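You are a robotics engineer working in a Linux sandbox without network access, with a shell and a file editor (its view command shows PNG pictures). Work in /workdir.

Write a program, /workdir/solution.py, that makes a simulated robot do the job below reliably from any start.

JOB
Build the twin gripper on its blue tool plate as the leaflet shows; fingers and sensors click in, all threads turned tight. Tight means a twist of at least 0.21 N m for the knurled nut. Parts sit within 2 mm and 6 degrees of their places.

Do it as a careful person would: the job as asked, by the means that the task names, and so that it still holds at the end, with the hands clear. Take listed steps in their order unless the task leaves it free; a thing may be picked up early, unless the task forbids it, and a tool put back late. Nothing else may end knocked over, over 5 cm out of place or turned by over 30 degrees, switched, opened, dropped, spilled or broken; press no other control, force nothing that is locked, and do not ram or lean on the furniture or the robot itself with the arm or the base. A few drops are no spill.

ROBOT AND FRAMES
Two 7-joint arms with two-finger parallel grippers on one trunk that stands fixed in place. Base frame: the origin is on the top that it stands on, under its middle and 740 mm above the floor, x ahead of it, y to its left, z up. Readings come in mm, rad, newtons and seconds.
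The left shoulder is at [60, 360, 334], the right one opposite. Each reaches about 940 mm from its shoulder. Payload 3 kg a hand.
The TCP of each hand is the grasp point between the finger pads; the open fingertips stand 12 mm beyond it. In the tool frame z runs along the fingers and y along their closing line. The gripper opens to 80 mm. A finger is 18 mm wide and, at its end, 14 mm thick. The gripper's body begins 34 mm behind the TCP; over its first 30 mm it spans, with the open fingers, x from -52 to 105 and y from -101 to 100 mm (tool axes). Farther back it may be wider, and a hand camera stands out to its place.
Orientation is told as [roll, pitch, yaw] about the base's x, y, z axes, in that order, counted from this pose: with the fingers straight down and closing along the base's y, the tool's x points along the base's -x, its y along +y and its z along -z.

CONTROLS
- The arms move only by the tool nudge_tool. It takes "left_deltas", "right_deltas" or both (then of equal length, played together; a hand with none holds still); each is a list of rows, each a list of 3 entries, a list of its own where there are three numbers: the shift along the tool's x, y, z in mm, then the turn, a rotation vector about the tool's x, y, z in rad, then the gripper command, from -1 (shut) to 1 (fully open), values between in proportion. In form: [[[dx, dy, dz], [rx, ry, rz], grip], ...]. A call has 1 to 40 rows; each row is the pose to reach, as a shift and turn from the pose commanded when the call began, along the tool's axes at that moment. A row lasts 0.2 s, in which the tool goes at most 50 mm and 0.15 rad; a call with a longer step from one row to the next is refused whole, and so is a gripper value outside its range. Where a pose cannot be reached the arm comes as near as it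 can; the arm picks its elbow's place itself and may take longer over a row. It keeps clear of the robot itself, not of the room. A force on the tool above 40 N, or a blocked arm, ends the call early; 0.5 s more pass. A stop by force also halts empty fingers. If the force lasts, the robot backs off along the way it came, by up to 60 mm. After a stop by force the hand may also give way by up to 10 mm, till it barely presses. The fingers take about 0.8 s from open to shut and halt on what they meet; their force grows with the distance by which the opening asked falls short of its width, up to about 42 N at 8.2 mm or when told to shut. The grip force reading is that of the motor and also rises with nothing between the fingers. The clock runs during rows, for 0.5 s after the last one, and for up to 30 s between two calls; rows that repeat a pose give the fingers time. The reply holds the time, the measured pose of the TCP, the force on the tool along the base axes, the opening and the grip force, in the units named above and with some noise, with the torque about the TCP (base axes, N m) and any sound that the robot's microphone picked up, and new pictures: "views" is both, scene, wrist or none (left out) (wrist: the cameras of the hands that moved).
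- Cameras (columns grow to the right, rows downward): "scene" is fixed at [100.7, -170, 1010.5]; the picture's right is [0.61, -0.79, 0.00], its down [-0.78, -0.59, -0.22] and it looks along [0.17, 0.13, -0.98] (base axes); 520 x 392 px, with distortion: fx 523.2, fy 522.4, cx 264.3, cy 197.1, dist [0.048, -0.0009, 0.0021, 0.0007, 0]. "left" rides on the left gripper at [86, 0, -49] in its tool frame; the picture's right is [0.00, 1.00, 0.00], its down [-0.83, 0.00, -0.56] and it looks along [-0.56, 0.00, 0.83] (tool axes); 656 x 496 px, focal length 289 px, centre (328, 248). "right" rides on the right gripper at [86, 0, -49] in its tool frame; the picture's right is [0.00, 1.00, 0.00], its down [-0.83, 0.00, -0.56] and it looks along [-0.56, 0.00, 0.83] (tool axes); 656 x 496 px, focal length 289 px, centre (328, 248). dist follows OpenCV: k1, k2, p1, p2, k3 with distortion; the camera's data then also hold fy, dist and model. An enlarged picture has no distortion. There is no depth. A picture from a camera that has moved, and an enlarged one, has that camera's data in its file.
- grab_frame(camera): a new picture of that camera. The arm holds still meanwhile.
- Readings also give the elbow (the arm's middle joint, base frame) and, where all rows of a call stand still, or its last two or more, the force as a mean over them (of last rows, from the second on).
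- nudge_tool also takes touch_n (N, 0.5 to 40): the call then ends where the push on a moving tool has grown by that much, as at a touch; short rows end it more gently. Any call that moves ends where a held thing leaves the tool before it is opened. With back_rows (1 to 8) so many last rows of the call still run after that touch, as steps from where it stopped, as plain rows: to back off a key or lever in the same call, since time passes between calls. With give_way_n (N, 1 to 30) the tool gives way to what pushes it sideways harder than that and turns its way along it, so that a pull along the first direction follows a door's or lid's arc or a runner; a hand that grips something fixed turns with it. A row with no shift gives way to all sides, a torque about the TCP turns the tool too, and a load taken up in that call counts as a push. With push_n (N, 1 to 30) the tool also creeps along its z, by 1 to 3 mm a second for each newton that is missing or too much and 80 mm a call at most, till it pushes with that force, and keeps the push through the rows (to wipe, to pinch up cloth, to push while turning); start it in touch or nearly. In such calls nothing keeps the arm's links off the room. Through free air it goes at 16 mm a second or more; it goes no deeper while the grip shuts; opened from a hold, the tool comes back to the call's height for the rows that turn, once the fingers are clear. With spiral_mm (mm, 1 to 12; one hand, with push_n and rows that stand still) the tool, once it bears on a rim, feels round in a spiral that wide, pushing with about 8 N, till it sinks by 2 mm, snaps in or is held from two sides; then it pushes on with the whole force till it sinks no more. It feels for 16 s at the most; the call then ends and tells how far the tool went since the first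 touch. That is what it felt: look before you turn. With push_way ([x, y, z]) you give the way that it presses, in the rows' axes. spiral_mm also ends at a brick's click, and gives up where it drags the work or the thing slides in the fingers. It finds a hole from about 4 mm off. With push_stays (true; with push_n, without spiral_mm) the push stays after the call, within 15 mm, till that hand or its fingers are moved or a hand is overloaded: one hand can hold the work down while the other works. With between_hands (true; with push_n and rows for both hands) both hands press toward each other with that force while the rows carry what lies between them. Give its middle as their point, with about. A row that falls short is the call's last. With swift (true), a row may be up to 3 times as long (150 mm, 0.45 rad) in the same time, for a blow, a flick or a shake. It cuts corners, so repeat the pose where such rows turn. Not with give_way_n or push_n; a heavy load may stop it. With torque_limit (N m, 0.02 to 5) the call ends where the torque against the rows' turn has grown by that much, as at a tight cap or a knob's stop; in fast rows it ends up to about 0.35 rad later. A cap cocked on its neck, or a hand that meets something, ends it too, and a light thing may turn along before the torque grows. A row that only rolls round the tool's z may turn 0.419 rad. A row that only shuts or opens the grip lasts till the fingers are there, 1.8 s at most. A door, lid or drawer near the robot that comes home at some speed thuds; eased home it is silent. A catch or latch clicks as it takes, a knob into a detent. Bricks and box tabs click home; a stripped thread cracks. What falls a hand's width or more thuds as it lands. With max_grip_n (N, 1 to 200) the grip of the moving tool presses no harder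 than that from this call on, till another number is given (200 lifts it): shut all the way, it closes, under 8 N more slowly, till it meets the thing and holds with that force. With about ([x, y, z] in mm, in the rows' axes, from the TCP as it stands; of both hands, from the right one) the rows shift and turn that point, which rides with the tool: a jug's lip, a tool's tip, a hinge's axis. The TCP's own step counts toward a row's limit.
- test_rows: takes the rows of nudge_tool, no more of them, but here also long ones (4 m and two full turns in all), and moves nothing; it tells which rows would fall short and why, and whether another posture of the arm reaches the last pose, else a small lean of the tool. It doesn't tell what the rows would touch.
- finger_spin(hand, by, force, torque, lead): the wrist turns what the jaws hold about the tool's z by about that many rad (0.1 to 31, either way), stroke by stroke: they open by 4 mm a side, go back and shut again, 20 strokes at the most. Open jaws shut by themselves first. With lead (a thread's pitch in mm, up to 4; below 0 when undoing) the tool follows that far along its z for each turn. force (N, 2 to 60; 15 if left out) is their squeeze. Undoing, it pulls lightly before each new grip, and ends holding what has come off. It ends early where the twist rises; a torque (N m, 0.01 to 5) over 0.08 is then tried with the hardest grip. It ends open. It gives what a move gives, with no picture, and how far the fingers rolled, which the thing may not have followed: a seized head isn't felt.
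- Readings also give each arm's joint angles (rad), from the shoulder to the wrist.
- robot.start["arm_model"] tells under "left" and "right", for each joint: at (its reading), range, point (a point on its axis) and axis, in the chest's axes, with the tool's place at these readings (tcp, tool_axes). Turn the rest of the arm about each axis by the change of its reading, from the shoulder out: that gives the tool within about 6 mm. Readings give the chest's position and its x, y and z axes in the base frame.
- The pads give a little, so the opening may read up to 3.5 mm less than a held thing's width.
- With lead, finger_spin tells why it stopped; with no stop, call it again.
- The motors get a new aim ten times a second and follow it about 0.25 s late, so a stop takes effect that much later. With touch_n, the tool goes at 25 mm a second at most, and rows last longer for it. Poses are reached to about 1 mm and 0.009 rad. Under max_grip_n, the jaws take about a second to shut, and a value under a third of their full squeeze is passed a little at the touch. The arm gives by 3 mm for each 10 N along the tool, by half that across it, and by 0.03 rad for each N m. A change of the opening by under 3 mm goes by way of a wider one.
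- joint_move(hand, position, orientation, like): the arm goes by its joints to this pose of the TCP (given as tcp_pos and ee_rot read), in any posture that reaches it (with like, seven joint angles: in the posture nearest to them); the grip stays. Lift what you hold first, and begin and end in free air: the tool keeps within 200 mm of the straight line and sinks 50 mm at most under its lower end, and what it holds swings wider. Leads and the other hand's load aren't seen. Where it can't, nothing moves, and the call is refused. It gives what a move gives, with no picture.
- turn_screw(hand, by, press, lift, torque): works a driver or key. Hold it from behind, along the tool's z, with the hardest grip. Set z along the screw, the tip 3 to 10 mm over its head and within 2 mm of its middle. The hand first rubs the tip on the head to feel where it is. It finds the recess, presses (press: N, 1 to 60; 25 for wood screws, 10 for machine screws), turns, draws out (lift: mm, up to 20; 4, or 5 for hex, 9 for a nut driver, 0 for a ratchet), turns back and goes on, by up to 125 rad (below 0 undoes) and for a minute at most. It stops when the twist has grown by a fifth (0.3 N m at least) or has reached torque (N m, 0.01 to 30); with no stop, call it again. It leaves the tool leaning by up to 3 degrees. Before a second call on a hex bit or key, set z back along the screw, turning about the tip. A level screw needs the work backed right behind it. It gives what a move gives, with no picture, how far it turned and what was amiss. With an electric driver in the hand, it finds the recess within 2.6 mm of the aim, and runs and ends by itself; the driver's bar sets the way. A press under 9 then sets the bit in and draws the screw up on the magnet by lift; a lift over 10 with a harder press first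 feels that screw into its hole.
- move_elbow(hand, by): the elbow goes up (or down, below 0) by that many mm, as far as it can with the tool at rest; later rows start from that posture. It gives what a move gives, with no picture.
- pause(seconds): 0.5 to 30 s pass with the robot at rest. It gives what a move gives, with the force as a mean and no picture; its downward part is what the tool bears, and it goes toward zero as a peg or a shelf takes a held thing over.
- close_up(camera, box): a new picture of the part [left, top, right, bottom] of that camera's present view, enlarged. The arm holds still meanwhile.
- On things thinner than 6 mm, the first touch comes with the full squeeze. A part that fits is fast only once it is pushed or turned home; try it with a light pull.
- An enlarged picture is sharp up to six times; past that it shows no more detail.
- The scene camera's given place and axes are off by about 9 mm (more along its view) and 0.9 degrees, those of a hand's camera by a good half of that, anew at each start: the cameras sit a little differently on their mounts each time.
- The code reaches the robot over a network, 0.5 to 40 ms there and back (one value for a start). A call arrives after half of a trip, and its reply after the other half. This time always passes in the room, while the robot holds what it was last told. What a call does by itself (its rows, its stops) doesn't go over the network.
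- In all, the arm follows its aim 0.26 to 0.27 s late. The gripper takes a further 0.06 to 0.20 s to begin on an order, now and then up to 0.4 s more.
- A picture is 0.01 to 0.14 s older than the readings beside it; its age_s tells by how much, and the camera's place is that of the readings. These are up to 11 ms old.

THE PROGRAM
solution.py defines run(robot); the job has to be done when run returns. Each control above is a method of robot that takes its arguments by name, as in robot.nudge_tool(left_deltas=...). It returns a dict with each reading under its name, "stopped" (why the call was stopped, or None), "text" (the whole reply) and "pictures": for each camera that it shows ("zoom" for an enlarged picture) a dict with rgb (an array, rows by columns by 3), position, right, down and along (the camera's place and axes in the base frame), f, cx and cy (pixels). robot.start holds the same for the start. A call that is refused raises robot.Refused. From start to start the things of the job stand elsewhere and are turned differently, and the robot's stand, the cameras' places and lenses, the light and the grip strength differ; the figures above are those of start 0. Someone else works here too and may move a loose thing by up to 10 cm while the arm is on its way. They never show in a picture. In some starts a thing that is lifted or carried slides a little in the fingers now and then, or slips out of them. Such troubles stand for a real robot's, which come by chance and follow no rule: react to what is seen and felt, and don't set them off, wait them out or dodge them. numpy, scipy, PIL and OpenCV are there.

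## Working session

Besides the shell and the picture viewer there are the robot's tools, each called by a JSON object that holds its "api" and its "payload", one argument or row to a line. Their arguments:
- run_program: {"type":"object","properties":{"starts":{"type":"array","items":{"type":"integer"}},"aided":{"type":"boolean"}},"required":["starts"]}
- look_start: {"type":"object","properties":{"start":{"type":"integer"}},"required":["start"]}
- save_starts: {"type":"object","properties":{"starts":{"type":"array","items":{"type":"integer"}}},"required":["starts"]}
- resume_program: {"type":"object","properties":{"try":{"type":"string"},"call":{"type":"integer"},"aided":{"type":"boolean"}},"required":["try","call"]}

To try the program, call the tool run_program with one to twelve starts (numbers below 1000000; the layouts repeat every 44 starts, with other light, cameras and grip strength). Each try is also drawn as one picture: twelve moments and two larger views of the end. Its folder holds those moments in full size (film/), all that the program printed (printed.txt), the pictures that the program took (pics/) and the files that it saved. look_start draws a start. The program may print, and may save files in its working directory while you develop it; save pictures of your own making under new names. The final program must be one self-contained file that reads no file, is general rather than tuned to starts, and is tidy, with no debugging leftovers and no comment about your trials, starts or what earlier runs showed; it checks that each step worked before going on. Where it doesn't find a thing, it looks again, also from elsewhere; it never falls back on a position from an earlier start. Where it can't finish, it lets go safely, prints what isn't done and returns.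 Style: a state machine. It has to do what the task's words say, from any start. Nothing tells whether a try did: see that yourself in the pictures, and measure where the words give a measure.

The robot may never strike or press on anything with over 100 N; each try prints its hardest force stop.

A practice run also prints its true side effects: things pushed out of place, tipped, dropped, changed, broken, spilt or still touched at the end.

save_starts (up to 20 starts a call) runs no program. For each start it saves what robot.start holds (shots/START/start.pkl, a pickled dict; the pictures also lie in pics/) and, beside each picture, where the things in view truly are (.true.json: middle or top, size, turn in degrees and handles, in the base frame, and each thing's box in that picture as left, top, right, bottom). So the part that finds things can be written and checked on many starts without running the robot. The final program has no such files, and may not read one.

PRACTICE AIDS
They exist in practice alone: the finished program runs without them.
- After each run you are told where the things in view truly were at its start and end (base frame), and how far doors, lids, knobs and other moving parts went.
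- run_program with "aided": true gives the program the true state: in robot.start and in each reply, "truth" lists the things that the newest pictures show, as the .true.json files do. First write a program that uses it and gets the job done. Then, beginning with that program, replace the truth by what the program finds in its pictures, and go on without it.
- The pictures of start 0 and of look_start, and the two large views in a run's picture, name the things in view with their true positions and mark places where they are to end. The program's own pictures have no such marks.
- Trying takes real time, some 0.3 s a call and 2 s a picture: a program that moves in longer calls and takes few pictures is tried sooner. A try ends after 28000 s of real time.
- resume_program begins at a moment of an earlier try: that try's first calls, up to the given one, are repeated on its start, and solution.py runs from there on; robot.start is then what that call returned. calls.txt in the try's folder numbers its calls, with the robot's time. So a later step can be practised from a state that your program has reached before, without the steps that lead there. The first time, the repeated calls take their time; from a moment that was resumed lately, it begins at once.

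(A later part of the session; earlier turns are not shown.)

```bash
cd /workdir; sed -n 1,290p src/i_build.py
```

```text
# ---------------------------------------------------------------- the job

class Builder:
    """The state machine: each state is a method that returns the next state."""
    LOOKOUTS = {'left': ((450, 20), (450, 230), (250, 330), (220, 160), (170, 20)),
                'right': ((220, -170), (450, -190), (450, -400), (270, -360), (430, -620), (220, -640))}
    CLICK = 26.0               # N, the push that takes a sensor or a finger home
    TIGHT = (0.3, 0.26, 0.23)  # N m, the twists to try for a nut
    SEATED = 1.5               # how far above its seat a part may seem to be
    SEEN = 0.5                 # the rating from which a part counts as being in its slot
    MOST_TROUBLES, MOST_MOVES, MOST_SEARCHES = 40, 70, 5

    def __init__(self, robot):
        left, right = self.arms = Arm(robot, 'left'), Arm(robot, 'right')
        left.other, right.other = right, left
        self.scene = Scene()
        self.planner = Planner(self.scene, [])
        self.arm = right
        self.views, self.unsure = [], []
        self.pick = self.place = None
        self.held = self.gripped = None  # the held part's pose in the tool frame, now and when it was taken
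        self.troubles = self.moves = self.searches = self.inspections = self.tries = self.stops = 0

    def run(self):
        state = self.begin
        while state:
            state = self.step(state)

    def step(self, state):
        try:
            return state()
        except Trouble as trouble:
            self.troubles += 1
            print(f'{state.__name__}: {trouble}')
            return self.recover if self.troubles < self.MOST_TROUBLES else self.give_up

    # -- helpers

    def use(self, arm, relief):
        """Makes room for an arm by parking the other one."""
        with contextlib.suppress(NoWay):
            arm.other.park(relief)
        self.arm = arm

    def visit(self, arm, options, relief):
        """Goes to the first of some viewpoints that has a free way; returns that one or None."""
        for option in options[:4]:
            with contextlib.suppress(NoWay):
                arm.travel(option[1], relief)
                return option
        return None

    def overview(self, arms):
        """Pictures of the whole mat from above."""
        views, relief = [], self.scene.cover(125)
        offset = 45 * np.array([np.cos(2.4 * self.searches), np.sin(2.4 * self.searches)]) * (self.searches > 0)
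        for arm in arms:
            self.use(arm, relief)
            for lookout in self.LOOKOUTS[arm.side]:
                if lookout[1] < -450:  # only if the mat goes on that far
                    if Volume(views, np.subtract(lookout, 50), np.add(lookout, 50)).paint('mat', 0).mean() < 0.15:
                        continue
                options = self.planner.viewpoints(arm, (*(lookout + offset), 0), relief, (0,), (360,))
                options.sort(key=lambda option: 0.12 * abs(option[1] - arm.joints).max() - option[0])
                if self.visit(arm, options, relief):
                    views.append(arm.look(past_load=True))
        return views

    def look_round(self, arm, target, ranges, span):
        """Pictures of a place from sides that differ as much as the arm allows; each takes in the given span."""
        relief = self.scene.cover(125)
        self.use(arm, relief)
        options = self.planner.viewpoints(arm, target, relief, (0.25, 0.55, 0.85), ranges)
        views, yaws = [], []

        def appeal(option):
            merit, joints, yaw, length = option
            novelty = min([abs(np.sin((yaw - old) / 2)) for old in yaws], default=1.0)
            return min(merit, 0.8) * (novelty + 0.1) * ranges[0] / length - 0.02 * abs(joints - arm.joints).max()

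        for _ in range(3):
            options.sort(key=appeal, reverse=True)
            option = self.visit(arm, options, relief)
            options = [other for other in (options if option else options[4:]) if other is not option]
            if option:
                yaws.append(option[2])
                views.append(arm.look(target, max(1.0, option[3] * PICTURE[1] / FOCAL / span), past_load=True))
        return views

    def nearest_arm(self, point):
        """The arm that is to look at a point: the busy one, unless it is free and much farther off."""
        return min(self.planner.arms if self.held is None else [self.arm], key=lambda arm: (
            np.linalg.norm((arm.kinematics.shoulder - point)[:2]) - 250 * (arm is self.arm)))

    @property
    def kind(self):
        return self.pick.thing.kind

    def holding(self):
        return self.held is not None and self.arm.width > 0.5 * self.pick.grasp.width and self.arm.squeeze > 10

    def check_hold(self):
        if not self.holding():
            raise Trouble(f'the {self.kind.name} is not in the fingers')

    def close_on_part(self):
        """Goes down to the chosen part and shuts the fingers on it."""
        arm, pick = self.arm, self.pick
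        goal = pick.pose @ pick.grasp.pose
        arrived = arm.move(shift(z=50) @ goal, step=20) and arm.move(goal, step=4, touch_n=6)
        if arrived:
            arm.move(opening=0, max_grip_n=200)
        if not arrived or not -4 < arm.width - pick.grasp.width < 2:
            arm.shunned.append(pick.hover)
            self.scene.lose(pick.thing)
            raise Trouble(f'the fingers did not {"get" if arrived else "reach"} the {self.kind.name}')

    def let_go(self, gap=Planner.RELEASE):
        self.arm.ease()
        self.arm.move(opening=self.pick.grasp.width + gap, rest=1)
        self.held, self.arm.load = None, NO_POINTS

    def height(self):
        """How far the held part is above its seat."""
        return (self.arm.pose @ self.held - self.place.pose)[2, 3]

    def sight_hold(self, view):
        """Finds how the part sits in the fingers: as it was gripped, unless it has plainly slid."""
        kind = self.kind
        plumb = turn(np.arctan2(-view.tool[2, 0], -view.tool[2, 2]) * Y)

        def attempt(slid, tipped, spreads):
            def held(numbers):
                return plumb @ twist(numbers + (0, 0, slid, 0, tipped, 0)) @ inverse(plumb) @ self.gripped

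            numbers = fit(kind, [view], lambda numbers, _: view.tool @ held(numbers), spreads, (2.5, 1.5, 1, 0.7))
            support = view.edge_support(kind, view.tool @ held(numbers), ())
            return support.sum() / (len(support) + 1), abs(numbers[0]), held(numbers)

        support, aside, self.held = attempt(0, 0, (1.0, 0.4, 0.05, 0.004, 0.01, 0.004))
        ways = itertools.product((1.5, 4, 7, 10, 13) + (-1.5, -4) * (self.tries > 0),
                                 (0,) if kind.rounded and self.pick.grasp.lean < 0.01 else (-0.08, 0, 0.08))
        best = max((attempt(*way, (0.4, 0.4, 2.5, 0.004, 0.03, 0.004)) for way in ways), key=lambda result: result[0])
        if best[0] > support + (0.05 if aside < 1.3 else -0.03):
            support, _, self.held = best
        self.arm.load = carry(self.held, kind.coarse)
        return support

    def follow_holder(self, view, part):
        """Finds the plate or the stand anew, and with it the place of the part."""
        holder, before = self.place.holder, self.place.holder.pose
        self.scene.track([view], holder, [part])
        if self.scene.plate.rating == 0:
            raise Trouble('the plate is not where it was')
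        seat, self.place.pose = self.place.pose, holder.pose @ inverse(before) @ self.place.pose
        if np.linalg.norm(untwist(inverse(seat) @ self.place.pose) / (12, 12, 12, 1, 1, 0.1)) > 1:
            raise Trouble(f'the {holder.kind.name} has moved')

    def sight(self):
        """Looks at the held part and at its place; returns the tool's pose that puts the one into the other."""
        self.check_hold()
        view = self.arm.look()
        self.sight_hold(view)
        self.follow_holder(view, Thing(self.kind, self.arm.pose @ self.held))
        return self.place.pose @ inverse(self.held)

    def sight_seated(self):
        """How far the part stands above its seat, seen from here or else from higher up; None if it is not there."""
        for rise in (0, 35):
            if rise:
                self.arm.rise(rise, step=15)
            view = self.arm.look()
            self.follow_holder(view, Thing(self.kind, self.place.pose))
            seen = self.scene.in_hole(self.kind, self.place.pose, self.place.depth, [view])
            if seen.rating > self.SEEN:
                return seen.pose[2, 3] - self.place.pose[2, 3]
        self.scene.doubt = self.place.pose[:3, 3]
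        if self.place.slot:
            self.place.slot.started = False
        return None

    def give_back(self, height):
        """Counts the part as loose again, standing so high above its place."""
        self.scene.loose.append(Thing(self.kind, shift(z=height) @ self.place.pose, PLAIN))
        if self.place.slot:
            self.place.slot.started = False

    # -- finding the things

    def begin(self):
        for arm in self.arms:
            arm.move(shift(430, np.clip(arm.pose[1, 3], -620, 620), max(arm.pose[2, 3], 340)) @ DOWN, opening=0)
        return self.survey

    def survey(self):
        self.views = self.overview(self.arms)
        return self.calibrate

    def calibrate(self):
        """Finds the plate, and by it how each hand's camera sits."""
        rough = self.scene.rough_plate(self.views)
        for arm in self.arms[::-1] * 2:
            if rough is not None and arm not in self.planner.arms:
                views = self.look_round(arm, carry(rough, [12 * Z])[0], (290, 380, 480), 270)
                if len(views) > 1 and self.scene.calibrate(arm, views + [v for v in self.views if v.arm is arm], rough):
                    self.planner.arms.append(arm)
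        if not self.planner.arms:
            self.searches += 1
            return self.survey if self.searches < self.MOST_SEARCHES else self.finish
        return self.take_stock

    def take_stock(self):
        volume = Volume([view for view in self.views if view.arm in self.planner.arms], *Scene.AREA)
        self.scene.find_stands(volume)
        self.unsure = [thing for thing in self.scene.search(volume) if not thing.plain]
        self.scene.map_fixtures(volume)
        self.views, self.searches = [], 0
        return self.confirm

    def find(self):
        """Looks for what is missing: first round the place in doubt, then all over the mat."""
        scene, place = self.scene, self.scene.doubt
        self.searches = 0 if place is not None else self.searches + 1
        if self.searches > self.MOST_SEARCHES:
            return self.give_up
        self.arm.rise_above(135)
        if place is not None:
            views = self.look_round(self.nearest_arm(place), place * (1, 1, 0), (300, 400), 700)
            volume = Volume(views, place[:2] - 240, place[:2] + 240)
        else:
            views = self.overview(self.planner.arms if self.held is None else [self.arm])
            volume = Volume(views, *Scene.AREA)
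        scene.track(views)
        if scene.plate.rating == 0:
            scene.find_plate(volume)
        if self.held is None and scene.plate.rating > 0:
            self.unsure = [thing for thing in scene.search(volume) if not thing.plain]
        scene.doubt = None
        return self.confirm

    def confirm(self):
        """Takes a close look at each part that was not plainly seen lying on the mat."""
        if not self.unsure:
            return self.choose
        thing = self.unsure.pop()
        views = self.look_round(self.nearest_arm(thing.middle), thing.middle, (260, 340, 430), 170)
        if len(views) > 1 and thing in self.scene.loose:
            self.scene.loose.remove(thing)
            self.scene.search(Volume(views, thing.middle[:2] - 90, thing.middle[:2] + 90), [thing.kind])
        return self.confirm

    # -- moving a part

    def choose(self):
        """Decides on the next move, once all that it needs is known."""
        scene, due = self.scene, self.scene.due()
        wanted = () if self.held is not None else PARTS if self.searches < 2 else [slot.kind for slot in due]
        if (scene.plate.rating == 0 or any(scene.missing(kind) > 0 for kind in wanted)
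                or (scene.doubt is not None and self.held is None)):
            return self.find
        self.tries = 0
        if self.held is not None:
            self.place = self.planner.place_for(self.arm, self.pick, self.place.slot, self.held)
            return self.deliver if self.place else self.give_up
        if not due:
            return self.inspect
        self.moves += 1
        self.pick, self.place = self.planner.next_move(due)
        if not self.pick or self.moves > self.MOST_MOVES:
            return self.finish
        return self.approach

    def approach(self):
        """Goes above the part and looks at it from there."""
        pick, relief = self.pick, self.scene.cover()
        arm, thing = pick.arm, pick.thing
        self.use(arm, relief)
        arm.move(opening=pick.opening)
        arm.travel(pick.hover, relief)
        arm.snaps = self.stops = 0
        if self.place.slot and self.place.slot.started:
            return self.screw if self.kind is NUT else self.check
        dragging = self.place.slot and self.place.slot.filled
        thing = self.scene.plate if dragging else thing
        before = thing.pose
        self.scene.track([arm.look()], thing)
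        change = thing.pose @ inverse(before)
        if self.scene.doubt is not None or distance(thing.pose, before) > 6 or abs(change[1, 0]) > 0.2:
```

```bash
cd /workdir; sed -n 291,530p src/i_build.py; cat dev_log.py; cat build.py
```

```text
            return self.choose
        pick.pose = change @ pick.pose
        return self.drag if dragging else self.grip

    def drag(self):
        """Takes the plate by a body and slides it a little, to where the hands get at all its slots."""
        arm, pick, plate = self.arm, self.pick, self.scene.plate
        before = plate.pose
        self.close_on_part()
        start = arm.pose
        arm.move(self.place.pose @ pick.grasp.pose, step=2, roll=0.02, touch_n=15)
        way = untwist(inverse(before) @ arm.pose @ inverse(start) @ before)
        plate.pose = before @ twist(way * (1, 1, 0, 0, 0, 1))
        self.let_go(13)
        arm.rise(Planner.HOVER, step=15)
        self.scene.track([arm.look()], plate)
        self.scene.dragged = self.scene.dragged @ inverse(before) @ plate.pose
        return self.choose

    def grip(self):
        arm, pick = self.arm, self.pick
        self.close_on_part()
        self.scene.loose.remove(pick.thing)
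        offset = (inverse(arm.pose) @ pick.pose @ pick.grasp.pose)[:3, 3] * (1, 0, 1)
        self.held = self.gripped = shift(*offset) @ inverse(pick.grasp.pose)
        arm.load = carry(self.held, self.kind.coarse)
        arm.rise(10, step=4)
        arm.rise(Planner.HOVER - 10, step=20)
        return self.deliver

    def deliver(self):
        self.check_hold()
        self.arm.travel(self.place.hover, self.scene.cover())
        self.check_hold()
        return self.insert if self.place.holder else self.set_down

    def set_down(self):
        """Puts the part on the mat, for another grasp or the other hand."""
        arm, kind = self.arm, self.kind
        self.sight_hold(arm.look())
        to_blade = 0.012 * np.sign(round(kind.points[:, 0].mean()))  # a finger falls unless it is let go leaning so
        goal = self.place.pose @ self.place.askew @ turn(to_blade * Y) @ inverse(self.held)
        arm.move(shift(z=8) @ goal, step=20)
        self.check_hold()
        arm.move(shift(z=-5) @ goal, step=0.7, touch_n=2.5)
        self.let_go(13)
        self.give_back(0)
        arm.rise(Planner.HOVER, step=15)
        self.scene.track([arm.look()], self.scene.loose[-1])
        return self.choose

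    def insert(self):
        """Lines the part up by sight and pushes it in, more gently than would make it slide in the fingers."""
        arm, place = self.arm, self.place
        if self.tries == 0:
            arm.move(shift(z=place.depth + 8) @ self.sight(), step=12)
        goal = self.sight()
        if self.tries > 1:
            goal = shift(0.9 * np.cos(2.4 * self.tries), 0.9 * np.sin(2.4 * self.tries)) @ goal
        push = 6 if self.kind is NUT else min(18, 0.62 * arm.squeeze)
        arm.move(shift(z=place.depth + 3) @ goal, step=2)
        arm.move(shift(z=-6) @ goal, step=0.9, touch_n=push)
        self.check_hold()
        if self.kind is NUT:
            return self.start_nut
        if self.height() < (place.depth - 3.5 if self.kind in CLICKING else 3):
            if self.kind in CLICKING and place.slot and not arm.snaps:
                arm.move(shift(z=-10) @ goal, step=0.9, touch_n=self.CLICK)
            return self.release
        self.tries += 1
        too_high = self.height() > place.depth + 5
        arm.move(shift(z=place.depth + 7) @ goal if not too_high else shift(z=10) @ arm.aim, step=4)
        if self.tries > 4 or too_high:
            arm.shunned.append(place.hover)
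            place.slot = None
            raise Trouble(f'the {self.kind.name} does not go in')
        return self.insert

    def release(self):
        self.let_go()
        if self.place.slot:
            self.place.slot.started = True
        self.arm.rise(55, step=15)
        self.tries = 0
        return self.check

    def check(self):
        """Looks whether the part sits in its place; a sensor or a finger must also have clicked."""
        height, slot = self.sight_seated(), self.place.slot
        if height is None:
            return self.choose
        if slot and self.kind in CLICKING and (height > self.SEATED or not self.arm.snaps):
            if self.tries < 2 and height < slot.depth - 3:
                return self.press
        if slot and height < self.SEATED * (2 if self.stops else 1):
            self.scene.mark(slot, True)
        elif slot and self.kind is NUT:
            return self.screw
        else:
            self.give_back(height)
        return self.choose

    def press(self):
        """Presses the part home with the shut fingertips."""
        arm, points = self.arm, self.kind.points
        self.tries += 1
        top = carry(self.place.pose, points[points[:, 2] > points[:, 2].max() - 0.1]).mean(0)
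        tip = carry(arm.aim, [(-9 * np.sign(round(arm.aim[2, 0], 1)), 0, FINGERTIP)])[0]
        goal = shift(*(top - tip)) @ arm.aim
        arm.move(shift(z=self.place.depth + 10) @ goal, step=10)
        arm.move(opening=0)
        arm.move(shift(z=-12) @ goal, step=1.2, touch_n=self.CLICK)
        arm.move(shift(z=28) @ goal, step=10)
        arm.move(opening=self.pick.grasp.width + Planner.RELEASE)
        return self.check

    # -- the nuts

    def start_nut(self):
        """Gives the nut its first turn on the stud, and leaves it there."""
        arm = self.arm
        self.place.slot.started = True
        arm.move(arm.aim @ turn(self.place.stroke * Z), roll=0.2, push_n=6, torque_limit=0.1)
        self.leave_nut()
        return self.screw

    def leave_nut(self):
        """Opens the fingers and rolls them back for the next stroke."""
        self.let_go()
        self.arm.move(self.place.pose @ self.pick.grasp.pose, step=4)

    def meet_nut(self):
        """Brings the open fingers round the nut on its stud; returns its height, or None if it is not there."""
        height = self.sight_seated()
        if height is not None and not self.arm.move(self.place.pose @ self.pick.grasp.pose, step=4, touch_n=10):
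            raise Trouble('the fingers did not reach the nut')
        return height

    def screw(self):
        """Runs the nut down by a few strokes with a light grip, which slips before it drags the plate."""
        arm, width, height = self.arm, self.pick.grasp.width, self.meet_nut()
        if height is None:
            return self.choose
        self.tries += 1
        if self.tries > 4 and height > self.place.depth - 0.8:
            self.give_back(height)
            raise Trouble('the nut has not taken the thread')
        if self.tries > 30:
            print('the nut does not run down')
            return self.give_up
        push = {'push_n': 5} if height > self.place.depth - 1.5 else {}
        if arm.wind(self.place.stroke, width - 3, width + Planner.RELEASE, torque_limit=0.1, **push):
            return self.screw
        self.leave_nut()
        return self.tighten

    def tighten(self):
        """Turns the nut with the hardest grip till the twist has stopped the hand twice; a push holds the plate."""
        arm, slot, height = self.arm, self.place.slot, self.meet_nut()
        if height is None:
            return self.choose
        if height > self.SEATED:
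            return self.screw
        slot.twists += 1
        if slot.twists > 16:
            print('the nut does not get tight')
            return self.give_up
        arm.move(opening=0)
        push = {'push_n': min(0.8 * (arm.squeeze - 18), 14)} if arm.squeeze > 20 else {}
        arm.move(arm.aim @ turn(min(self.place.stroke, 0.6) * Z), roll=0.025,
                 torque_limit=self.TIGHT[min(slot.twists // 4, 2)], **push)
        self.stops += 'torque grew' in (arm.stopped or '')
        self.leave_nut()
        return self.tighten if self.stops < 2 else self.release

    # -- ends

    def recover(self):
        """After trouble: rises clear, with the part if it is still in the fingers."""
        arm = self.arm
        arm.pause()
        if self.held is not None and self.place.slot and self.place.slot.started:
            self.let_go()
        if self.held is not None and not self.holding():
            self.scene.doubt = arm.pose[:3, 3]
            self.held, arm.load = None, NO_POINTS
        if self.held is None and arm.squeeze > 10 and arm.width > 2:
            arm.move(opening=arm.width + 10)
        arm.rise_above(85)
        return self.choose if self.scene.open_mat is not None else self.survey

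    def inspect(self):
        """Looks at the finished work from three sides, and takes up again whatever is not in its place."""
        scene = self.scene
        self.inspections += 1
        self.arm.rise_above(135)
        middle = carry(scene.plate.pose, [50 * Z])[0]
        views = self.look_round(self.nearest_arm(middle), middle, (290, 380, 480), 270)
        scene.track(views, scene.plate)
        for slot in scene.slots:
            if scene.plate.rating > 0 and slot.kind is not BUSH:
                seen = scene.in_hole(slot.kind, scene.seat(slot), slot.depth, views)
                raised = seen.rating > PLAIN and seen.pose[2, 3] > slot.place[2] + self.SEATED
                if raised or 0 < seen.rating < self.SEEN - 0.15:
                    scene.mark(slot, False)
                    slot.started = True
        return self.finish if self.inspections > 2 or (scene.plate.rating > 0 and not scene.due()) else self.choose

    def give_up(self):
        """Puts down what is still in the fingers: on a free place if it can, else straight below."""
        arm = self.arm
        if self.holding():
            with contextlib.suppress(Trouble):
                self.scene.stands.clear()
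                place = self.planner.place_for(arm, self.pick, None, self.held)
                if place:
                    arm.travel(place.hover, self.scene.cover())
            with contextlib.suppress(Trouble):
                arm.rise(-5 - carry(arm.pose, arm.load)[:, 2].min(), step=4, touch_n=3)
                self.let_go(13)
        return self.finish

    def finish(self):
        for slot in self.scene.slots:
            if not slot.filled:
                print(f'not done: {slot}')
        for arm in (self.arm, self.arm.other):
            with contextlib.suppress(Trouble):
                arm.rise_above(135)
                arm.park(self.scene.cover())
        return None


def run(robot):
    Builder(robot).run()


CAP = 3600
LOG = open('log.txt', 'w')
def note(*a): print(*a, file=LOG, flush=True)
def sixs(p): v = untwist(p); return f'{v[:3]} {np.degrees(v[3:]).round(1)}'

import fcntl
@contextlib.contextmanager
def slot_lock():
    try: files = [open(f'/tmp/devlock{i}', 'a') for i in range(3)]
    except OSError:
        yield; return
    got = None
    while not got:
        for f in files:
            try: fcntl.flock(f, fcntl.LOCK_EX | fcntl.LOCK_NB); got = f; break
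            except OSError: pass
        else: time.sleep(1)
    try: yield
    finally:
        for f in files: f.close()

def run(robot):
    robot = Recorder(robot)
    b = Builder(robot)
    t00 = time.time(); events = []
    def true_near(kind, mid):
        return min((t for t in robot.last.get('truth') or [] if t['name'] == kind.name), key=lambda t: np.linalg.norm(t['centre'] - mid), default=None)
    step0 = b.step
    def step(state):
        robot.tag = state.__name__; t0 = time.time()
        note(f'== {state.__name__} call {len(robot.log)} t={robot.last["t"]:.0f} real={t0-t00:.0f} cpu={time.process_time():.0f}')
        if t0 - t00 > CAP: note('   !! CAP'); events.append('CAP'); return None
        if state.__name__ in ('choose', 'inspect', 'finish'):
            S = b.scene
            pickle.dump(dict(start={k: v for k, v in robot.start.items() if k != 'pictures'}, things=[(t.kind.name, t.pose) for t in S.things], heights=S.fixtures.heights, open_mat=S.open_mat,
                             slots=[(s.filled, s.started) for s in S.slots], arms=[a.side for a in b.planner.arms]), open('scene.pkl' if b.moves == 0 else 'last.pkl', 'wb'))
        if state.__name__ in ('take_stock', 'find0'):
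            with slot_lock(): nxt = step0(state)
        else: nxt = step0(state)
        if state.__name__ == 'choose' and nxt == b.approach:
            p, q = b.pick, b.place
            note(f'   PLAN {p.arm.side} {p.thing.kind.name} at {p.thing.middle.round()} up{p.thing.pose[2,2]:.1f} lean {np.degrees(p.grasp.lean):.0f} w{p.grasp.width} open {p.opening} m{p.merit:.2f} q{p.hover.round(1)} -> {q.slot or ("stand" if q.holder else q.pose[:2,3].round())} m{q.merit:.2f} stroke {np.degrees(q.stroke):.0f} cpu {time.time()-t0:.0f}')
        if state.__name__ in ('take_stock', 'find') or (state.__name__ == 'confirm' and nxt != b.choose):
            note('   stock', ' '.join(f'{t.kind.name.replace(" finger", "").split()[-1]}{t.rating:.2f}' for t in b.scene.things), 'missing', [k.name for k in PARTS if b.scene.missing(k) > 0])
        if state.__name__ == 'calibrate':
            pickle.dump({a.side: a.mount for a in b.planner.arms}, open('mounts.pkl', 'wb'))
            note('   mounts', [(a.side, sixs(a.mount)) for a in b.planner.arms])
        return nxt
    b.step = step
    play0 = Arm.play
    def play(arm, rows, **kw):
        ok = play0(arm, rows, **kw)
        tail = [l for l in arm.text.split('chest axes')[-1].split('\n')[1:] if not l.startswith('stop') and 'head pan' not in l and 'head tilt' not in l]
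        if robot.tag in ('insert', 'start_nut', 'screw', 'tighten', 'release', 'set_down', 'press', 'drag') or tail or (arm.stopped):
            rel = ''
            if b.place: rel = ('part-place ' + str(((arm.pose @ b.held) - b.place.pose)[:3, 3].round(1))) if b.held is not None else 'tool ' + str((lambda v: np.r_[v[:3], 57.3 * v[3:]].round(1))(untwist(inverse(b.place.pose @ b.pick.grasp.pose) @ arm.pose)))
            note(f'   mv#{len(robot.log)-1}', ' '.join(f'{k[:5]}{v:.3g}' for k, v in kw.items() if k != 'push_way'), rel, 'F', arm.force.round(1), f'w{arm.width:.1f} sq{arm.squeeze:.0f}', (arm.stopped or '').replace('stopped in ', '').replace(' hand)', ')').replace('the force on the tool changed by as much as', 'touch')[:50], *[l[:70] for l in tail])
        return ok
    Arm.play = play
    hold0 = b.sight_hold
    def sight_hold(view):
        r = hold0(view)
        v = untwist(b.held @ inverse(b.gripped)); mid = carry(view.tool @ b.held, [b.kind.middle])[0]; tr = true_near(b.kind, mid)
        note(f'      hold {np.r_[v[:3], v[3:] * 57.3].round(1)} s={r:.2f}', f'true-est {(tr["centre"] - mid).round(1)} tilt {tr["tilt"]}' if tr else '')
        return r
    b.sight_hold = sight_hold
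    follow0 = b.follow_holder
    def follow_holder(view, part):
        h = b.place.holder; p0 = h.pose
        try: follow0(view, part)
        finally:
            v = untwist(inverse(p0) @ h.pose)
            note(f'      {h.kind.name[-5:]} d {v[:2].round(1)} {v[5] * 57.3:.1f} r={h.rating:.2f}')
    b.follow_holder = follow_holder
    hole0 = Scene.in_hole
    def in_hole(s, kind, seat, depth, views):
        t = hole0(s, kind, seat, depth, views); tr = true_near(kind, t.middle)
        note(f'      seated {kind.name} dz {t.pose[2, 3] - seat[2, 3]:.2f} r={t.rating:.2f}', f'true {tr["foot_top_z"]} yaw {tr["yaw"]} off {np.linalg.norm((tr["centre"] - t.middle)[:2]):.0f}' if tr else '')
        return t
    Scene.in_hole = in_hole
    lose0 = Scene.lose
    def lose(s, thing):
        tr = true_near(thing.kind, thing.middle)
        note('   LOST', thing.kind.name, thing.middle.round(), f'true {tr["centre"]} tilt {tr["tilt"]}' if tr else '')
        lose0(s, thing)
    Scene.lose = lose
    import builtins
    def say(*a, **k):
        if 'file' not in k: note('   !!', *a)
        else: builtins.print(*a, **k)
    globals()['print'] = say
    try:
        b.run()
    except Exception:
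        note(traceback.format_exc()); builtins.print(traceback.format_exc()[-150:])
    robot.save()
    builtins.print(f'filled {sum(s.filled for s in b.scene.slots)} moves {b.moves} troubles {b.troubles} real={time.time()-t00:.0f} cpu={time.process_time():.0f}', *events)
import sys,glob
# usage: build.py [extra files...]  -> solution.py
s=''.join(open(f).read() for f in sorted(glob.glob('/workdir/src/*.py'))+sys.argv[1:])
open('/workdir/solution.py','w').write(s); compile(s,'solution.py','exec'); print(len(s.split('\n')),'lines')
```

```bash
cd /workdir; ls runs | tail -12; grep -E "PLAN|!!|LOST|stock" runs/028_start118/log.txt | cut -c1-210 | tail -24; echo; grep -E "PLAN|!!|LOST|stock" runs/028_start130/log.txt | cut -c1-210 | tail -24
```

```text
027_start5
027_start9
028_start100
028_start104
028_start109
028_start118
028_start126
028_start129
028_start130
028_start89
028_start92
028_start95
   stock plate0.93 nut0.88 body0.86 body0.85 sensor0.85 bush0.83 bush0.83 nut0.83 vee0.82 flat0.78 vee0.77 sensor0.83 flat0.90 stand0.91 stand0.91 missing []
   stock plate0.93 nut0.88 body0.86 body0.85 sensor0.85 bush0.83 bush0.83 nut0.83 vee0.82 flat0.78 sensor0.83 flat0.90 vee0.74 stand0.91 stand0.91 missing []
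   PLAN left centring bush at [346. -13.  10.] up1.0 lean 0 w12 open 25 m0.58 q[ 0.9  0.2  0.   2.5 -0.   0.4 -1.2] -> the centring bush on the left m0.42 stroke 0 cpu 19
   PLAN right centring bush at [281. 177.  10.] up1.0 lean 0 w12 open 25 m0.56 q[ 1.2  0.5 -0.   2.1  0.   0.6  1.2] -> the centring bush on the right m0.42 stroke 0 cpu 4
   LOST gripper body [218. 163.  29.] true [179.0, 190.0, 29.0] tilt 0
   stock plate0.95 nut0.88 body0.86 sensor0.85 bush0.89 nut0.83 vee0.82 flat0.85 sensor0.83 flat0.90 vee0.75 body0.87 stand0.91 stand0.91 missing []
   PLAN right centring bush at [281. 177.  10.] up1.0 lean 0 w12 open 25 m0.70 q[ 1.2  0.5 -0.   2.1  0.   0.6 -0.9] -> the centring bush on the right m0.42 stroke 0 cpu 4
   PLAN left gripper body at [403.  36.  29.] up1.0 lean 0 w28 open 41 m0.97 q[ 0.7  0.2  0.   2.5 -0.   0.4  0.5] -> the gripper body on the left m0.84 stroke 0 cpu 2
   PLAN right gripper body at [179. 190.  29.] up1.0 lean 0 w46 open 59 m0.75 q[ 1.4  0.4 -0.   2.1  0.   0.6 -0.4] -> the gripper body on the right m0.63 stroke 0 cpu 3
   PLAN right knurled nut at [375. -78.   8.] up1.0 lean 0 w28 open 41 m0.84 q[ 0.7  0.1 -0.   2.7 -0.   0.3 -0.8] -> the knurled nut on the right m0.36 stroke 60 cpu 2
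   PLAN left knurled nut at [ 398. -178.    8.] up1.0 lean 0 w28 open 41 m0.33 q[ 1.   0.6  0.   1.9 -0.   0.7  0.2] -> the knurled nut on the left m0.44 stroke 60 cpu 1
   PLAN right sleeve sensor at [ 381. -128.   29.] up1.0 lean 0 w14 open 27 m0.99 q[ 0.6 -0.  -0.   2.7 -0.   0.4 -0.4] -> the sleeve sensor on the right m0.37 stroke 0 cpu 1
   PLAN left sleeve sensor at [ 155. -265.    8.] up-0.0 lean 75 w14 open 38 m0.07 q[ 1.2  0.6  0.2  2.   0.4  0.6 -1.7] -> [362.  46.] m0.74 stroke 0 cpu 78
   PLAN left sleeve sensor at [362.  47.  29.] up1.0 lean 0 w14 open 27 m1.00 q[ 0.8  0.1  0.   2.6 -0.   0.4 -0.8] -> the sleeve sensor on the left m0.23 stroke 0 cpu 1
   PLAN left vee finger at [ 346. -214.   26.] up1.0 lean 0 w16 open 29 m0.98 q[ 1.1  0.6  0.   1.9 -0.   0.7 -1.8] -> the vee finger on the left m0.91 stroke 0 cpu 2
   PLAN left flat finger at [ 123. -224.   26.] up1.0 lean 45 w16 open 29 m0.22 q[1.  0.6 0.3 2.  0.8 0.9 0.8] -> the flat finger on the right m0.77 stroke 0 cpu 2
   PLAN left flat finger at [ 125. -226.   26.] up1.0 lean 45 w16 open 29 m0.24 q[0.8 0.5 0.6 2.2 1.2 0.5 0.9] -> the flat finger on the right m0.84 stroke 0 cpu 1
   PLAN left flat finger at [ 184. -364.    8.] up0.0 lean 90 w53 open 77 m0.01 q[ 0.9  1.2  0.7  1.1 -0.1  1.2 -1.9] -> [353. 101.] m0.79 stroke 0 cpu 46
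   LOST flat finger [ 185. -361.    8.] true [175.0, -373.0, 8.0] tilt 90
   !! grip: the fingers did not get the flat finger
   stock plate0.91 vee0.86 flat0.71 stand0.91 stand0.91 missing []
   stock plate0.91 vee0.86 flat0.87 stand0.91 stand0.91 missing []
   !! not done: the vee finger on the right
   !! not done: the flat finger on the left

   PLAN right gripper body at [152. 198.  29.] up1.0 lean 0 w46 open 59 m0.25 q[ 0.9  0.4  0.6  2.2 -0.4  0.6  0.6] -> the gripper body on the right m0.95 stroke 0 cpu 3
   PLAN left knurled nut at [ 169. -135.    8.] up1.0 lean 0 w28 open 41 m0.75 q[ 0.8  0.4  0.5  2.4 -0.4  0.5 -0.7] -> the knurled nut on the left m0.36 stroke 60 cpu 2
   PLAN right knurled nut at [ 465. -125.    8.] up1.0 lean 0 w28 open 41 m0.44 q[ 0.5  0.2 -0.   2.5  0.   0.4  0.3] -> the knurled nut on the right m0.36 stroke 60 cpu 1
   PLAN left sleeve sensor at [ 390. -175.   29.] up1.0 lean 0 w14 open 27 m0.98 q[ 1.   0.5  0.   1.9 -0.   0.7  0.2] -> the sleeve sensor on the left m0.63 stroke 0 cpu 2
   PLAN left sleeve sensor at [ 129. -228.   29.] up1.0 lean 30 w14 open 27 m0.74 q[ 0.9  0.5  0.6  2.3  0.8  0.1 -1.5] -> the sleeve sensor on the right m0.63 stroke 0 cpu 2
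   PLAN left flat finger at [ 445. -188.   26.] up1.0 lean 0 w8 open 21 m0.58 q[ 1.   0.6  0.   1.7 -0.   0.8  0.5] -> the flat finger on the left m1.00 stroke 0 cpu 3
   !! deliver: the flat finger is not in the fingers
   stock plate0.89 flat0.84 vee0.80 vee0.78 flat0.84 stand0.92 stand0.92 missing []
   PLAN right flat finger at [ 254. -427.   26.] up1.0 lean 45 w8 open 21 m0.30 q[-0.2 -0.  -0.   2.8 -0.2  1.2 -0.1] -> the flat finger on the left m1.00 stroke 0 cpu 1
   PLAN left vee finger at [ 222. -291.    8.] up0.0 lean 105 w8 open 21 m0.29 q[ 1.2  0.7  0.1  1.8  0.3  0.7 -1.5] -> [434. 232.] m0.94 stroke 0 cpu 18
   PLAN right vee finger at [408. 232.   8.] up0.0 lean 68 w8 open 21 m0.21 q[ 1.3  0.7 -0.2  1.8 -0.4  0.6  1.5] -> stand m0.50 stroke 0 cpu 5
   stock plate0.90 vee0.78 flat0.84 vee0.79 stand0.88 stand0.92 missing []
   stock plate0.90 vee0.78 flat0.84 vee0.85 stand0.88 stand0.92 missing []
   PLAN left flat finger at [ 480. -185.    8.] up0.0 lean 105 w8 open 21 m0.17 q[ 1.   0.7 -0.1  1.7 -0.2  0.6  1.1] -> [458. 324.] m0.94 stroke 0 cpu 39
   PLAN right flat finger at [458. 298.   8.] up0.0 lean 68 w8 open 21 m0.22 q[ 0.9  0.8  0.2  1.6  0.2  0.4 -0.8] -> stand m0.50 stroke 0 cpu 2
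   stock plate0.90 vee0.78 vee0.85 flat0.82 stand0.90 stand0.92 missing []
   stock plate0.90 vee0.78 vee0.85 flat0.91 stand0.90 stand0.92 missing []
   PLAN right flat finger at [ 228. -217.   10.] up-0.1 lean 45 w8 open 21 m0.02 q[ 1.2  0.1 -0.1  2.8 -0.5  1.1 -0.2] -> the flat finger on the right m1.00 stroke 0 cpu 13
   PLAN left vee finger at [ 239. -268.   17.] up-0.4 lean 112 w8 open 21 m0.12 q[ 1.3  0.6 -0.   1.9 -0.   0.7  0.9] -> [408. 206.] m1.00 stroke 0 cpu 14
   PLAN left vee finger at [410. 234.   8.] up0.0 lean 68 w8 open 21 m0.22 q[-0.1  0.1  0.4  2.8  1.   0.4 -2.3] -> stand m0.50 stroke 0 cpu 15
   !! insert: the vee finger does not go in
   !! insert: the vee finger does not go in
   PLAN left vee finger at [ 273. -222.   33.] up1.0 lean 0 w16 open 29 m0.70 q[ 0.9  0.5  0.3  2.  -0.2  0.7 -3.3] -> the vee finger on the left m0.32 stroke 0 cpu 1
   !! not done: the vee finger on the right
```

```bash
cd /workdir/tmp; cat sim.py r7.py data.py | cut -c1-220; ls scenes | wc -l
```

```text
# planner-only simulation on saved scenes: N (tmp/scenes/N.pkl) or a path
from data import *
ALL={k.name:k for k in PARTS+(PLATE,FINGER_STAND,SENSOR_STAND)}
def make(n):
    d=pickle.load(open(n if '/' in n else f'/workdir/tmp/scenes/{n}.pkl','rb'))
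    f=Fake(); f.start=d['start']; arms=[Arm(f,x) for x in('left','right')]; arms[0].other,arms[1].other=arms[1],arms[0]
    S=Scene(); S.fixtures=Relief(d['heights']); S.open_mat=d['open_mat']; T=[Thing(ALL[k],p) for k,p in d['things']]
    S.plate=T[0]; S.loose=[t for t in T if t.kind in PARTS]; S.stands=[t for t in T[1:] if t.kind not in PARTS]
    for sl,(f,s) in zip(S.slots,d.get('slots',())):
        if f: S.mark(sl,True)
        sl.started=s
    return [a for a in arms if a.side in d.get('arms',('left','right'))],S
if __name__=='__main__':
  for n in sys.argv[1:]:
    arms,S=make(n); P=Planner(S,arms); out=[]; t0=time.time(); slow=0; RT=0
    for a in arms: a.joints=Kinematics.PARKED.copy()
    while S.due() and len(out)<20:
        t1=time.time(); pick,place=P.next_move(S.due()); slow=max(slow,time.time()-t1)
        if not pick:
            sl=S.due()[0]; th=min([t for t in S.loose if t.kind is sl.kind],key=lambda t:len(P.picks(t,S.relief(t),grasps(t.kind))))
            out.append(f'STUCK({sl},picks {len(P.picks(th,S.relief(th),grasps(th.kind)))} at {th.middle.round()})'); S.loose.remove(th); S.mark(sl,True); continue
        legs=''; t2=time.time()
        def go(a,q):
            global legs
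            if abs(a.joints-q).max()>0.01:
                r=a.route(q,S.cover(),[]); legs+=str(len(r)) if r else '!'
                if not r: pickle.dump((a.side,a.joints,q,a.other.joints,a.width,a.load,S.cover().heights,n),open(f'/workdir/tmp/fail_{int(time.time()*10)%100000}.pkl','wb'))
                a.joints=q
        a=pick.arm; a.width=pick.opening; go(a.other,Kinematics.PARKED); go(a,pick.hover); a.width=pick.grasp.width; a.load=carry(inverse(pick.grasp.pose),pick.thing.kind.coarse); go(a,place.hover); a.load=NO_POINTS; RT+
        if place.slot and place.slot.filled:
            g=place.pose@shift(*-np.array(place.slot.place)); S.dragged=S.dragged@inverse(S.plate.pose)@g; out.append(f'DRAG{(g-S.plate.pose)[:2,3].round()}'); S.plate.pose=g; continue
        S.loose.remove(pick.thing); tilt=np.degrees(np.arccos(-np.clip((pick.pose@pick.grasp.pose)[2,2],-1,1)))
        out.append(f"{pick.arm.side[0]}{pick.thing.kind.name.split()[-1 if 'finger' not in pick.thing.kind.name else 0][:3]}{'' if place.slot else '>stand' if place.holder else '>set'}{f'L{np.degrees(pick.grasp.lean):.0f
        if len(sys.argv)<3: print(out[-1],round(time.time()-t1,1),flush=True)
        if place.slot: S.mark(place.slot,True)
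        else: S.loose.append(Thing(pick.thing.kind,place.pose))
    print(n,f'{time.time()-t0:.0f}s/{slow:.0f}s/{RT:.0f}s',' '.join(out),flush=True)
from r2 import *
arms,S=make(sys.argv[1]); at=np.array(eval(sys.argv[2]))
th=min(S.loose,key=lambda t:np.linalg.norm(t.middle[:2]-at)); print(th.kind.name,th.middle,untwist(th.pose))
R=S.relief(th); P=Planner(S,arms)
for a in arms:
    a.other.joints=Kinematics.PARKED; others=a.other_balls(Kinematics.PARKED); K=a.kinematics; out=[]
    for g in grasps(th.kind):
      for pose in spins(th.kind,th.pose)[::2]:
        T=pose@g.pose
        if not workable(T,g.width+8): continue
        hr=a.hand_room(T[None],R,g.width+8,others)[0]; best=None
        if hr<0: continue
        for sw,fl,sh in a.STYLES:
            q,ok=K.solve(T[None],K.seeds(T[None],sw,fl))
            if ok[0]:
                h,ok2=K.solve((shift(z=75)@T)[None],q)
                a.width=g.width+8; p=parts(a,[q[0],h[0]],R); r=(min(p[1],100*(min(K.slack(q)[0],K.slack(h)[0])-0.1)),p[0],p[1],K.slack(q)[0].round(2),ok2[0],q[0].round(1))
                if best is None or r[0]>best[0]: best=r
        if best: out.append((best[0],g.width,round(np.degrees(g.lean)),T[:3,2].round(1),round(hr),best[1:]))
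    print(a.side,len(out))
    for o in sorted(out,key=lambda o:-o[0])[:5]: print('  ',*o)
import sys,pickle,glob,time; sys.path.insert(0,'/workdir')
import numpy as np,cv2
src=''.join(open(f).read() for f in sorted(glob.glob('/workdir/src/*.py')))
open('/workdir/tmp/lib.py','w').write(src)
from lib import *
np.set_printoptions(suppress=True, precision=2, linewidth=200)
KINDS_BY_NAME={k.name:k for k in (PLATE,BUSH,BODY,NUT,SENSOR,VEE,FLAT)}
class Fake:
    Refused=Exception
def load(path):
    log=pickle.load(open(f'/workdir/runs/{path}/log.pkl','rb'))
    f=Fake(); f.start=log[0][2]; arms={s:Arm(f,s) for s in('left','right')}; arms['left'].other,arms['right'].other=arms['right'],arms['left']
    views=[];T={}
    for i,(name,kw,r,tag) in enumerate(log):
        if not isinstance(r,dict): continue
        for t in r.get('truth') or []: T[t['name'],tuple(t['centre'])]=t
        if 'left_tcp_pos' in r:
            for a in arms.values(): a.read(r)
        if name in('grab_frame','close_up'):
            p=dict(list(r['pictures'].values())[0]); p['rgb']=cv2.imdecode(np.frombuffer(p['rgb'],np.uint8),1)
            v=View(p,arms[kw['camera']]); v.tag=tag; v.truth=r.get('truth'); v.n=i; views.append(v)
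    return arms,views,list(T.values())
def true_pose(t):
    k=KINDS_BY_NAME[t['name']]
    return shift(t['centre'][0],t['centre'][1],t['foot_top_z'][0])@turn(np.radians(t['yaw'])*Z)@k.rests[0]
def overlay(v,items,at=None,size=None,out=240,others=()):
    im=v.rgb[:,:,::-1]
    if at is None: M=np.array([[1,0,0],[0,1,0.]]); dim=(656,496)
    else:
        u=v.project([at])[0]; s=out/(size*v.scale(np.array(at))); M=np.array([[s,0,out/2-s*u[0]],[0,s,out/2-s*u[1]]]); dim=(out,out)
    im=cv2.warpAffine(im,M,dim,flags=cv2.INTER_CUBIC)
    for k,pose in items:
        e=v.edges_of(k,pose,others)
        for u in v.project(carry(pose,e[:,:3]))@M[:,:2].T+M[:,2]: cv2.circle(im,tuple((u*16).round().astype(int)),10,(255,0,255),-1,cv2.LINE_AA,4)
    return im[::-1,::-1].copy()
def sheet(ims,cols,name='/workdir/tmp/a.png'):
    ims=list(ims)+[ims[0]*0]*(-len(ims)%cols)
    cv2.imwrite(name,np.vstack([np.hstack(ims[i:i+cols]) for i in range(0,len(ims),cols)]))
SETS=['013_start0','013_start30']+[f'014_start{s}' for s in (19,21,38,12,4,40,47,13,16,46)]
23
```

```bash
cd /workdir/tmp; cat r2.py | head -30 | cut -c1-200; timeout 280 python r7.py ../runs/028_start118/last.pkl 82,-231; timeout 100 python r7.py ../runs/028_start118/last.pkl 175,-373; timeout 100 python r7.py ../runs/028_start130/last.pkl 172,-368
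```

```text
from sim import *
def parts(a,postures,relief):
    steps = np.vstack([p + (b - p) * spread(0, 1, 0.04 / max(abs(b - p).max(), 0.04))[:, None] for p, b in zip(postures, postures[1:])])
    poses, others = a.kinematics.forward(steps)[0], a.other_balls(a.other.joints)
    hand = carry(poses, hand_points(25))
    balls, radii = a.kinematics.balls(steps), Kinematics.RADII
    trunk, wrist, links = Kinematics.TRUNK, Kinematics.WRIST, slice(Kinematics.TRUNK.stop, None)
    skin = (balls[:, links, None] + radii[links, None, None] * BALL).reshape(len(steps), -1, 3)
    R=dict(hrel=relief.clearance(hand),hoth=gap_to_balls(hand[:, ::3], 0, *others)-11,skin=relief.clearance(skin),loth=gap_to_balls(balls[:, links], radii[links], *others)-22,
      wr=gap_to_balls(balls[:, wrist], radii[wrist], balls[:, trunk], radii[trunk])-11, ht=gap_to_balls(hand, 0, balls[:, trunk], radii[trunk])-11)
    k=min(R,key=lambda k:R[k].min()); i=R[k].argmin()
    return k,R[k].min().round(),i,len(steps),poses[i,:3,3].round(),steps[i]
if __name__=='__main__':
  for run,call,kind in (('026_start16',723,FLAT),('026_start21',420,VEE)):
    arms,S=make(f'/workdir/runs/{run}/last.pkl'); log=pickle.load(open(f'/workdir/runs/{run}/log.pkl','rb'))
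    for a in arms: a.read(log[call-1][2])
    a=arms[1]; P=Planner(S,arms); slot=[s for s in S.due() if s.kind is kind][0]; relief=S.cover()
    print(a.joints,arms[0].joints)
    for g in upright_grasps(kind)[:1]+upright_grasps(kind)[4:5]:
        pl=P.fitting(a,g,slot,S.relief())
        if pl:
          print(pl.hover,pl.merit)
          for i,route in enumerate(a.routes(pl.hover)):
            print(i,len(route),*parts(a,[a.joints]+route,relief))
            if i>9: break
vee finger [  81.76 -231.72   26.5 ] [  81.76 -231.72    0.      0.      0.      0.13]
left 11
   12.260011791733358 8 38 [ 0.1 -0.6 -0.8] 14 ('hrel', np.float32(14.0), np.float64(0.22), np.True_, array([ 0.6,  0.8,  0.8,  2.1, -2.3,  0.4,  1.9]))
   12.044997468743132 8 38 [ 0.1 -0.6 -0.8] 14 ('hrel', np.float32(14.0), np.float64(0.22), np.True_, array([ 0.6,  0.8,  0.8,  2.1, -2.3,  0.4,  1.9]))
   11.826706415968443 8 38 [ 0.1 -0.6 -0.8] 14 ('hrel', np.float32(14.0), np.float64(0.22), np.True_, array([ 0.6,  0.8,  0.8,  2.1, -2.3,  0.4,  1.9]))
   11.622884593139657 8 38 [ 0.1 -0.6 -0.8] 14 ('hrel', np.float32(14.0), np.float64(0.22), np.True_, array([ 0.6,  0.8,  0.8,  2.1, -2.3,  0.4,  1.9]))
   8.0 8 30 [ 0.1 -0.5 -0.9] 8 ('hrel', np.float32(8.0), np.float64(0.27), np.True_, array([ 1.1,  0.6,  0.3,  2. , -2. ,  0.1,  1.8]))
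right 19
   -1785.0 8 45 [ 0.1 -0.7 -0.7] 6 ('skin', np.float32(-1785.0), np.float64(0.13), np.False_, array([ 1.5,  0.1, -0. ,  3. , -0.2,  0.8, -3.2]))
   -1787.0 8 45 [ 0.1 -0.7 -0.7] 4 ('skin', np.float32(-1787.0), np.float64(0.13), np.False_, array([ 1.5,  0.1, -0. ,  3. , -0.2,  0.8, -3.2]))
   -1789.0 8 45 [ 0.1 -0.7 -0.7] 2 ('skin', np.float32(-1789.0), np.float64(0.12), np.False_, array([ 1.5,  0.1, -0. ,  3. , -0.2,  0.8, -3.2]))
   -1812.0 8 52 [ 0.1 -0.8 -0.6] 4 ('skin', np.float32(-1812.0), np.float64(0.32), np.True_, array([ 0.9,  0.3,  0.5,  2.9, -0.3,  1. ,  0.1]))
   -1814.0 8 52 [ 0.1 -0.8 -0.6] 4 ('skin', np.float32(-1814.0), np.float64(0.3), np.True_, array([ 1.6,  0.2, -0. ,  2.9, -0.2,  0.9, -0. ]))
flat finger [ 174.59 -372.27    8.  ] [ 191.21 -351.63    8.      0.7    -1.46    0.7 ]
left 0
right 0
vee finger [ 171.   -368.03   26.5 ] [ 171.   -368.03    0.      0.      0.      0.62]
left 0
right 0
```

```bash
cd /workdir/tmp; cat show.py | cut -c1-200; ls ../runs/028_start118 ../runs/028_start118/film | head -40
```

```text
from sim import *
ims=[]
for n in sys.argv[1:]:
    arms,S=make(n); H=S.relief().heights
    a,b=Relief.cells(np.array([[0,-620.],[600,480.]]))
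    im=cv2.applyColorMap((np.sqrt(H[a[0]:a[1],b[0]:b[1]].clip(0,120)/120)*255).astype(np.uint8),cv2.COLORMAP_VIRIDIS); im=cv2.resize(im[::-1,::-1],None,fx=1.6,fy=1.6,interpolation=0)
    for t in S.loose:
        m=t.middle; cv2.putText(im,t.kind.name.replace(' finger','').split()[-1]+f' {m[0]:.0f},{m[1]:.0f}',(int((480-m[1])*.8)+8,int((600-m[0])*.8)-8),0,.35,(255,255,255),1)
    cv2.putText(im,n,(3,14),0,.5,(0,0,255),1); ims.append(im)
sheet(ims,min(2,len(ims)))
../runs/028_start118:
calls.txt
film
film.png
last.pkl
log.pkl
log.txt
mounts.pkl
pics
printed.txt
scene.pkl
solution.py

../runs/028_start118/film:
00_0s.png
01_35s.png
02_59s.png
03_122s.png
04_166s.png
05_234s.png
06_293s.png
07_415s.png
08_515s.png
09_728s.png
10_853s.png
11_978s.png
```

```bash
cd /workdir/tmp; python show.py ../runs/028_start118/scene.pkl ../runs/028_start130/scene.pkl; cp a.png a1.png; ls ../runs/028_start130/film
```

```text
00_0s.png
01_35s.png
02_89s.png
03_133s.png
04_191s.png
05_275s.png
06_352s.png
07_511s.png
08_714s.png
09_933s.png
10_1037s.png
11_1209s.png
```

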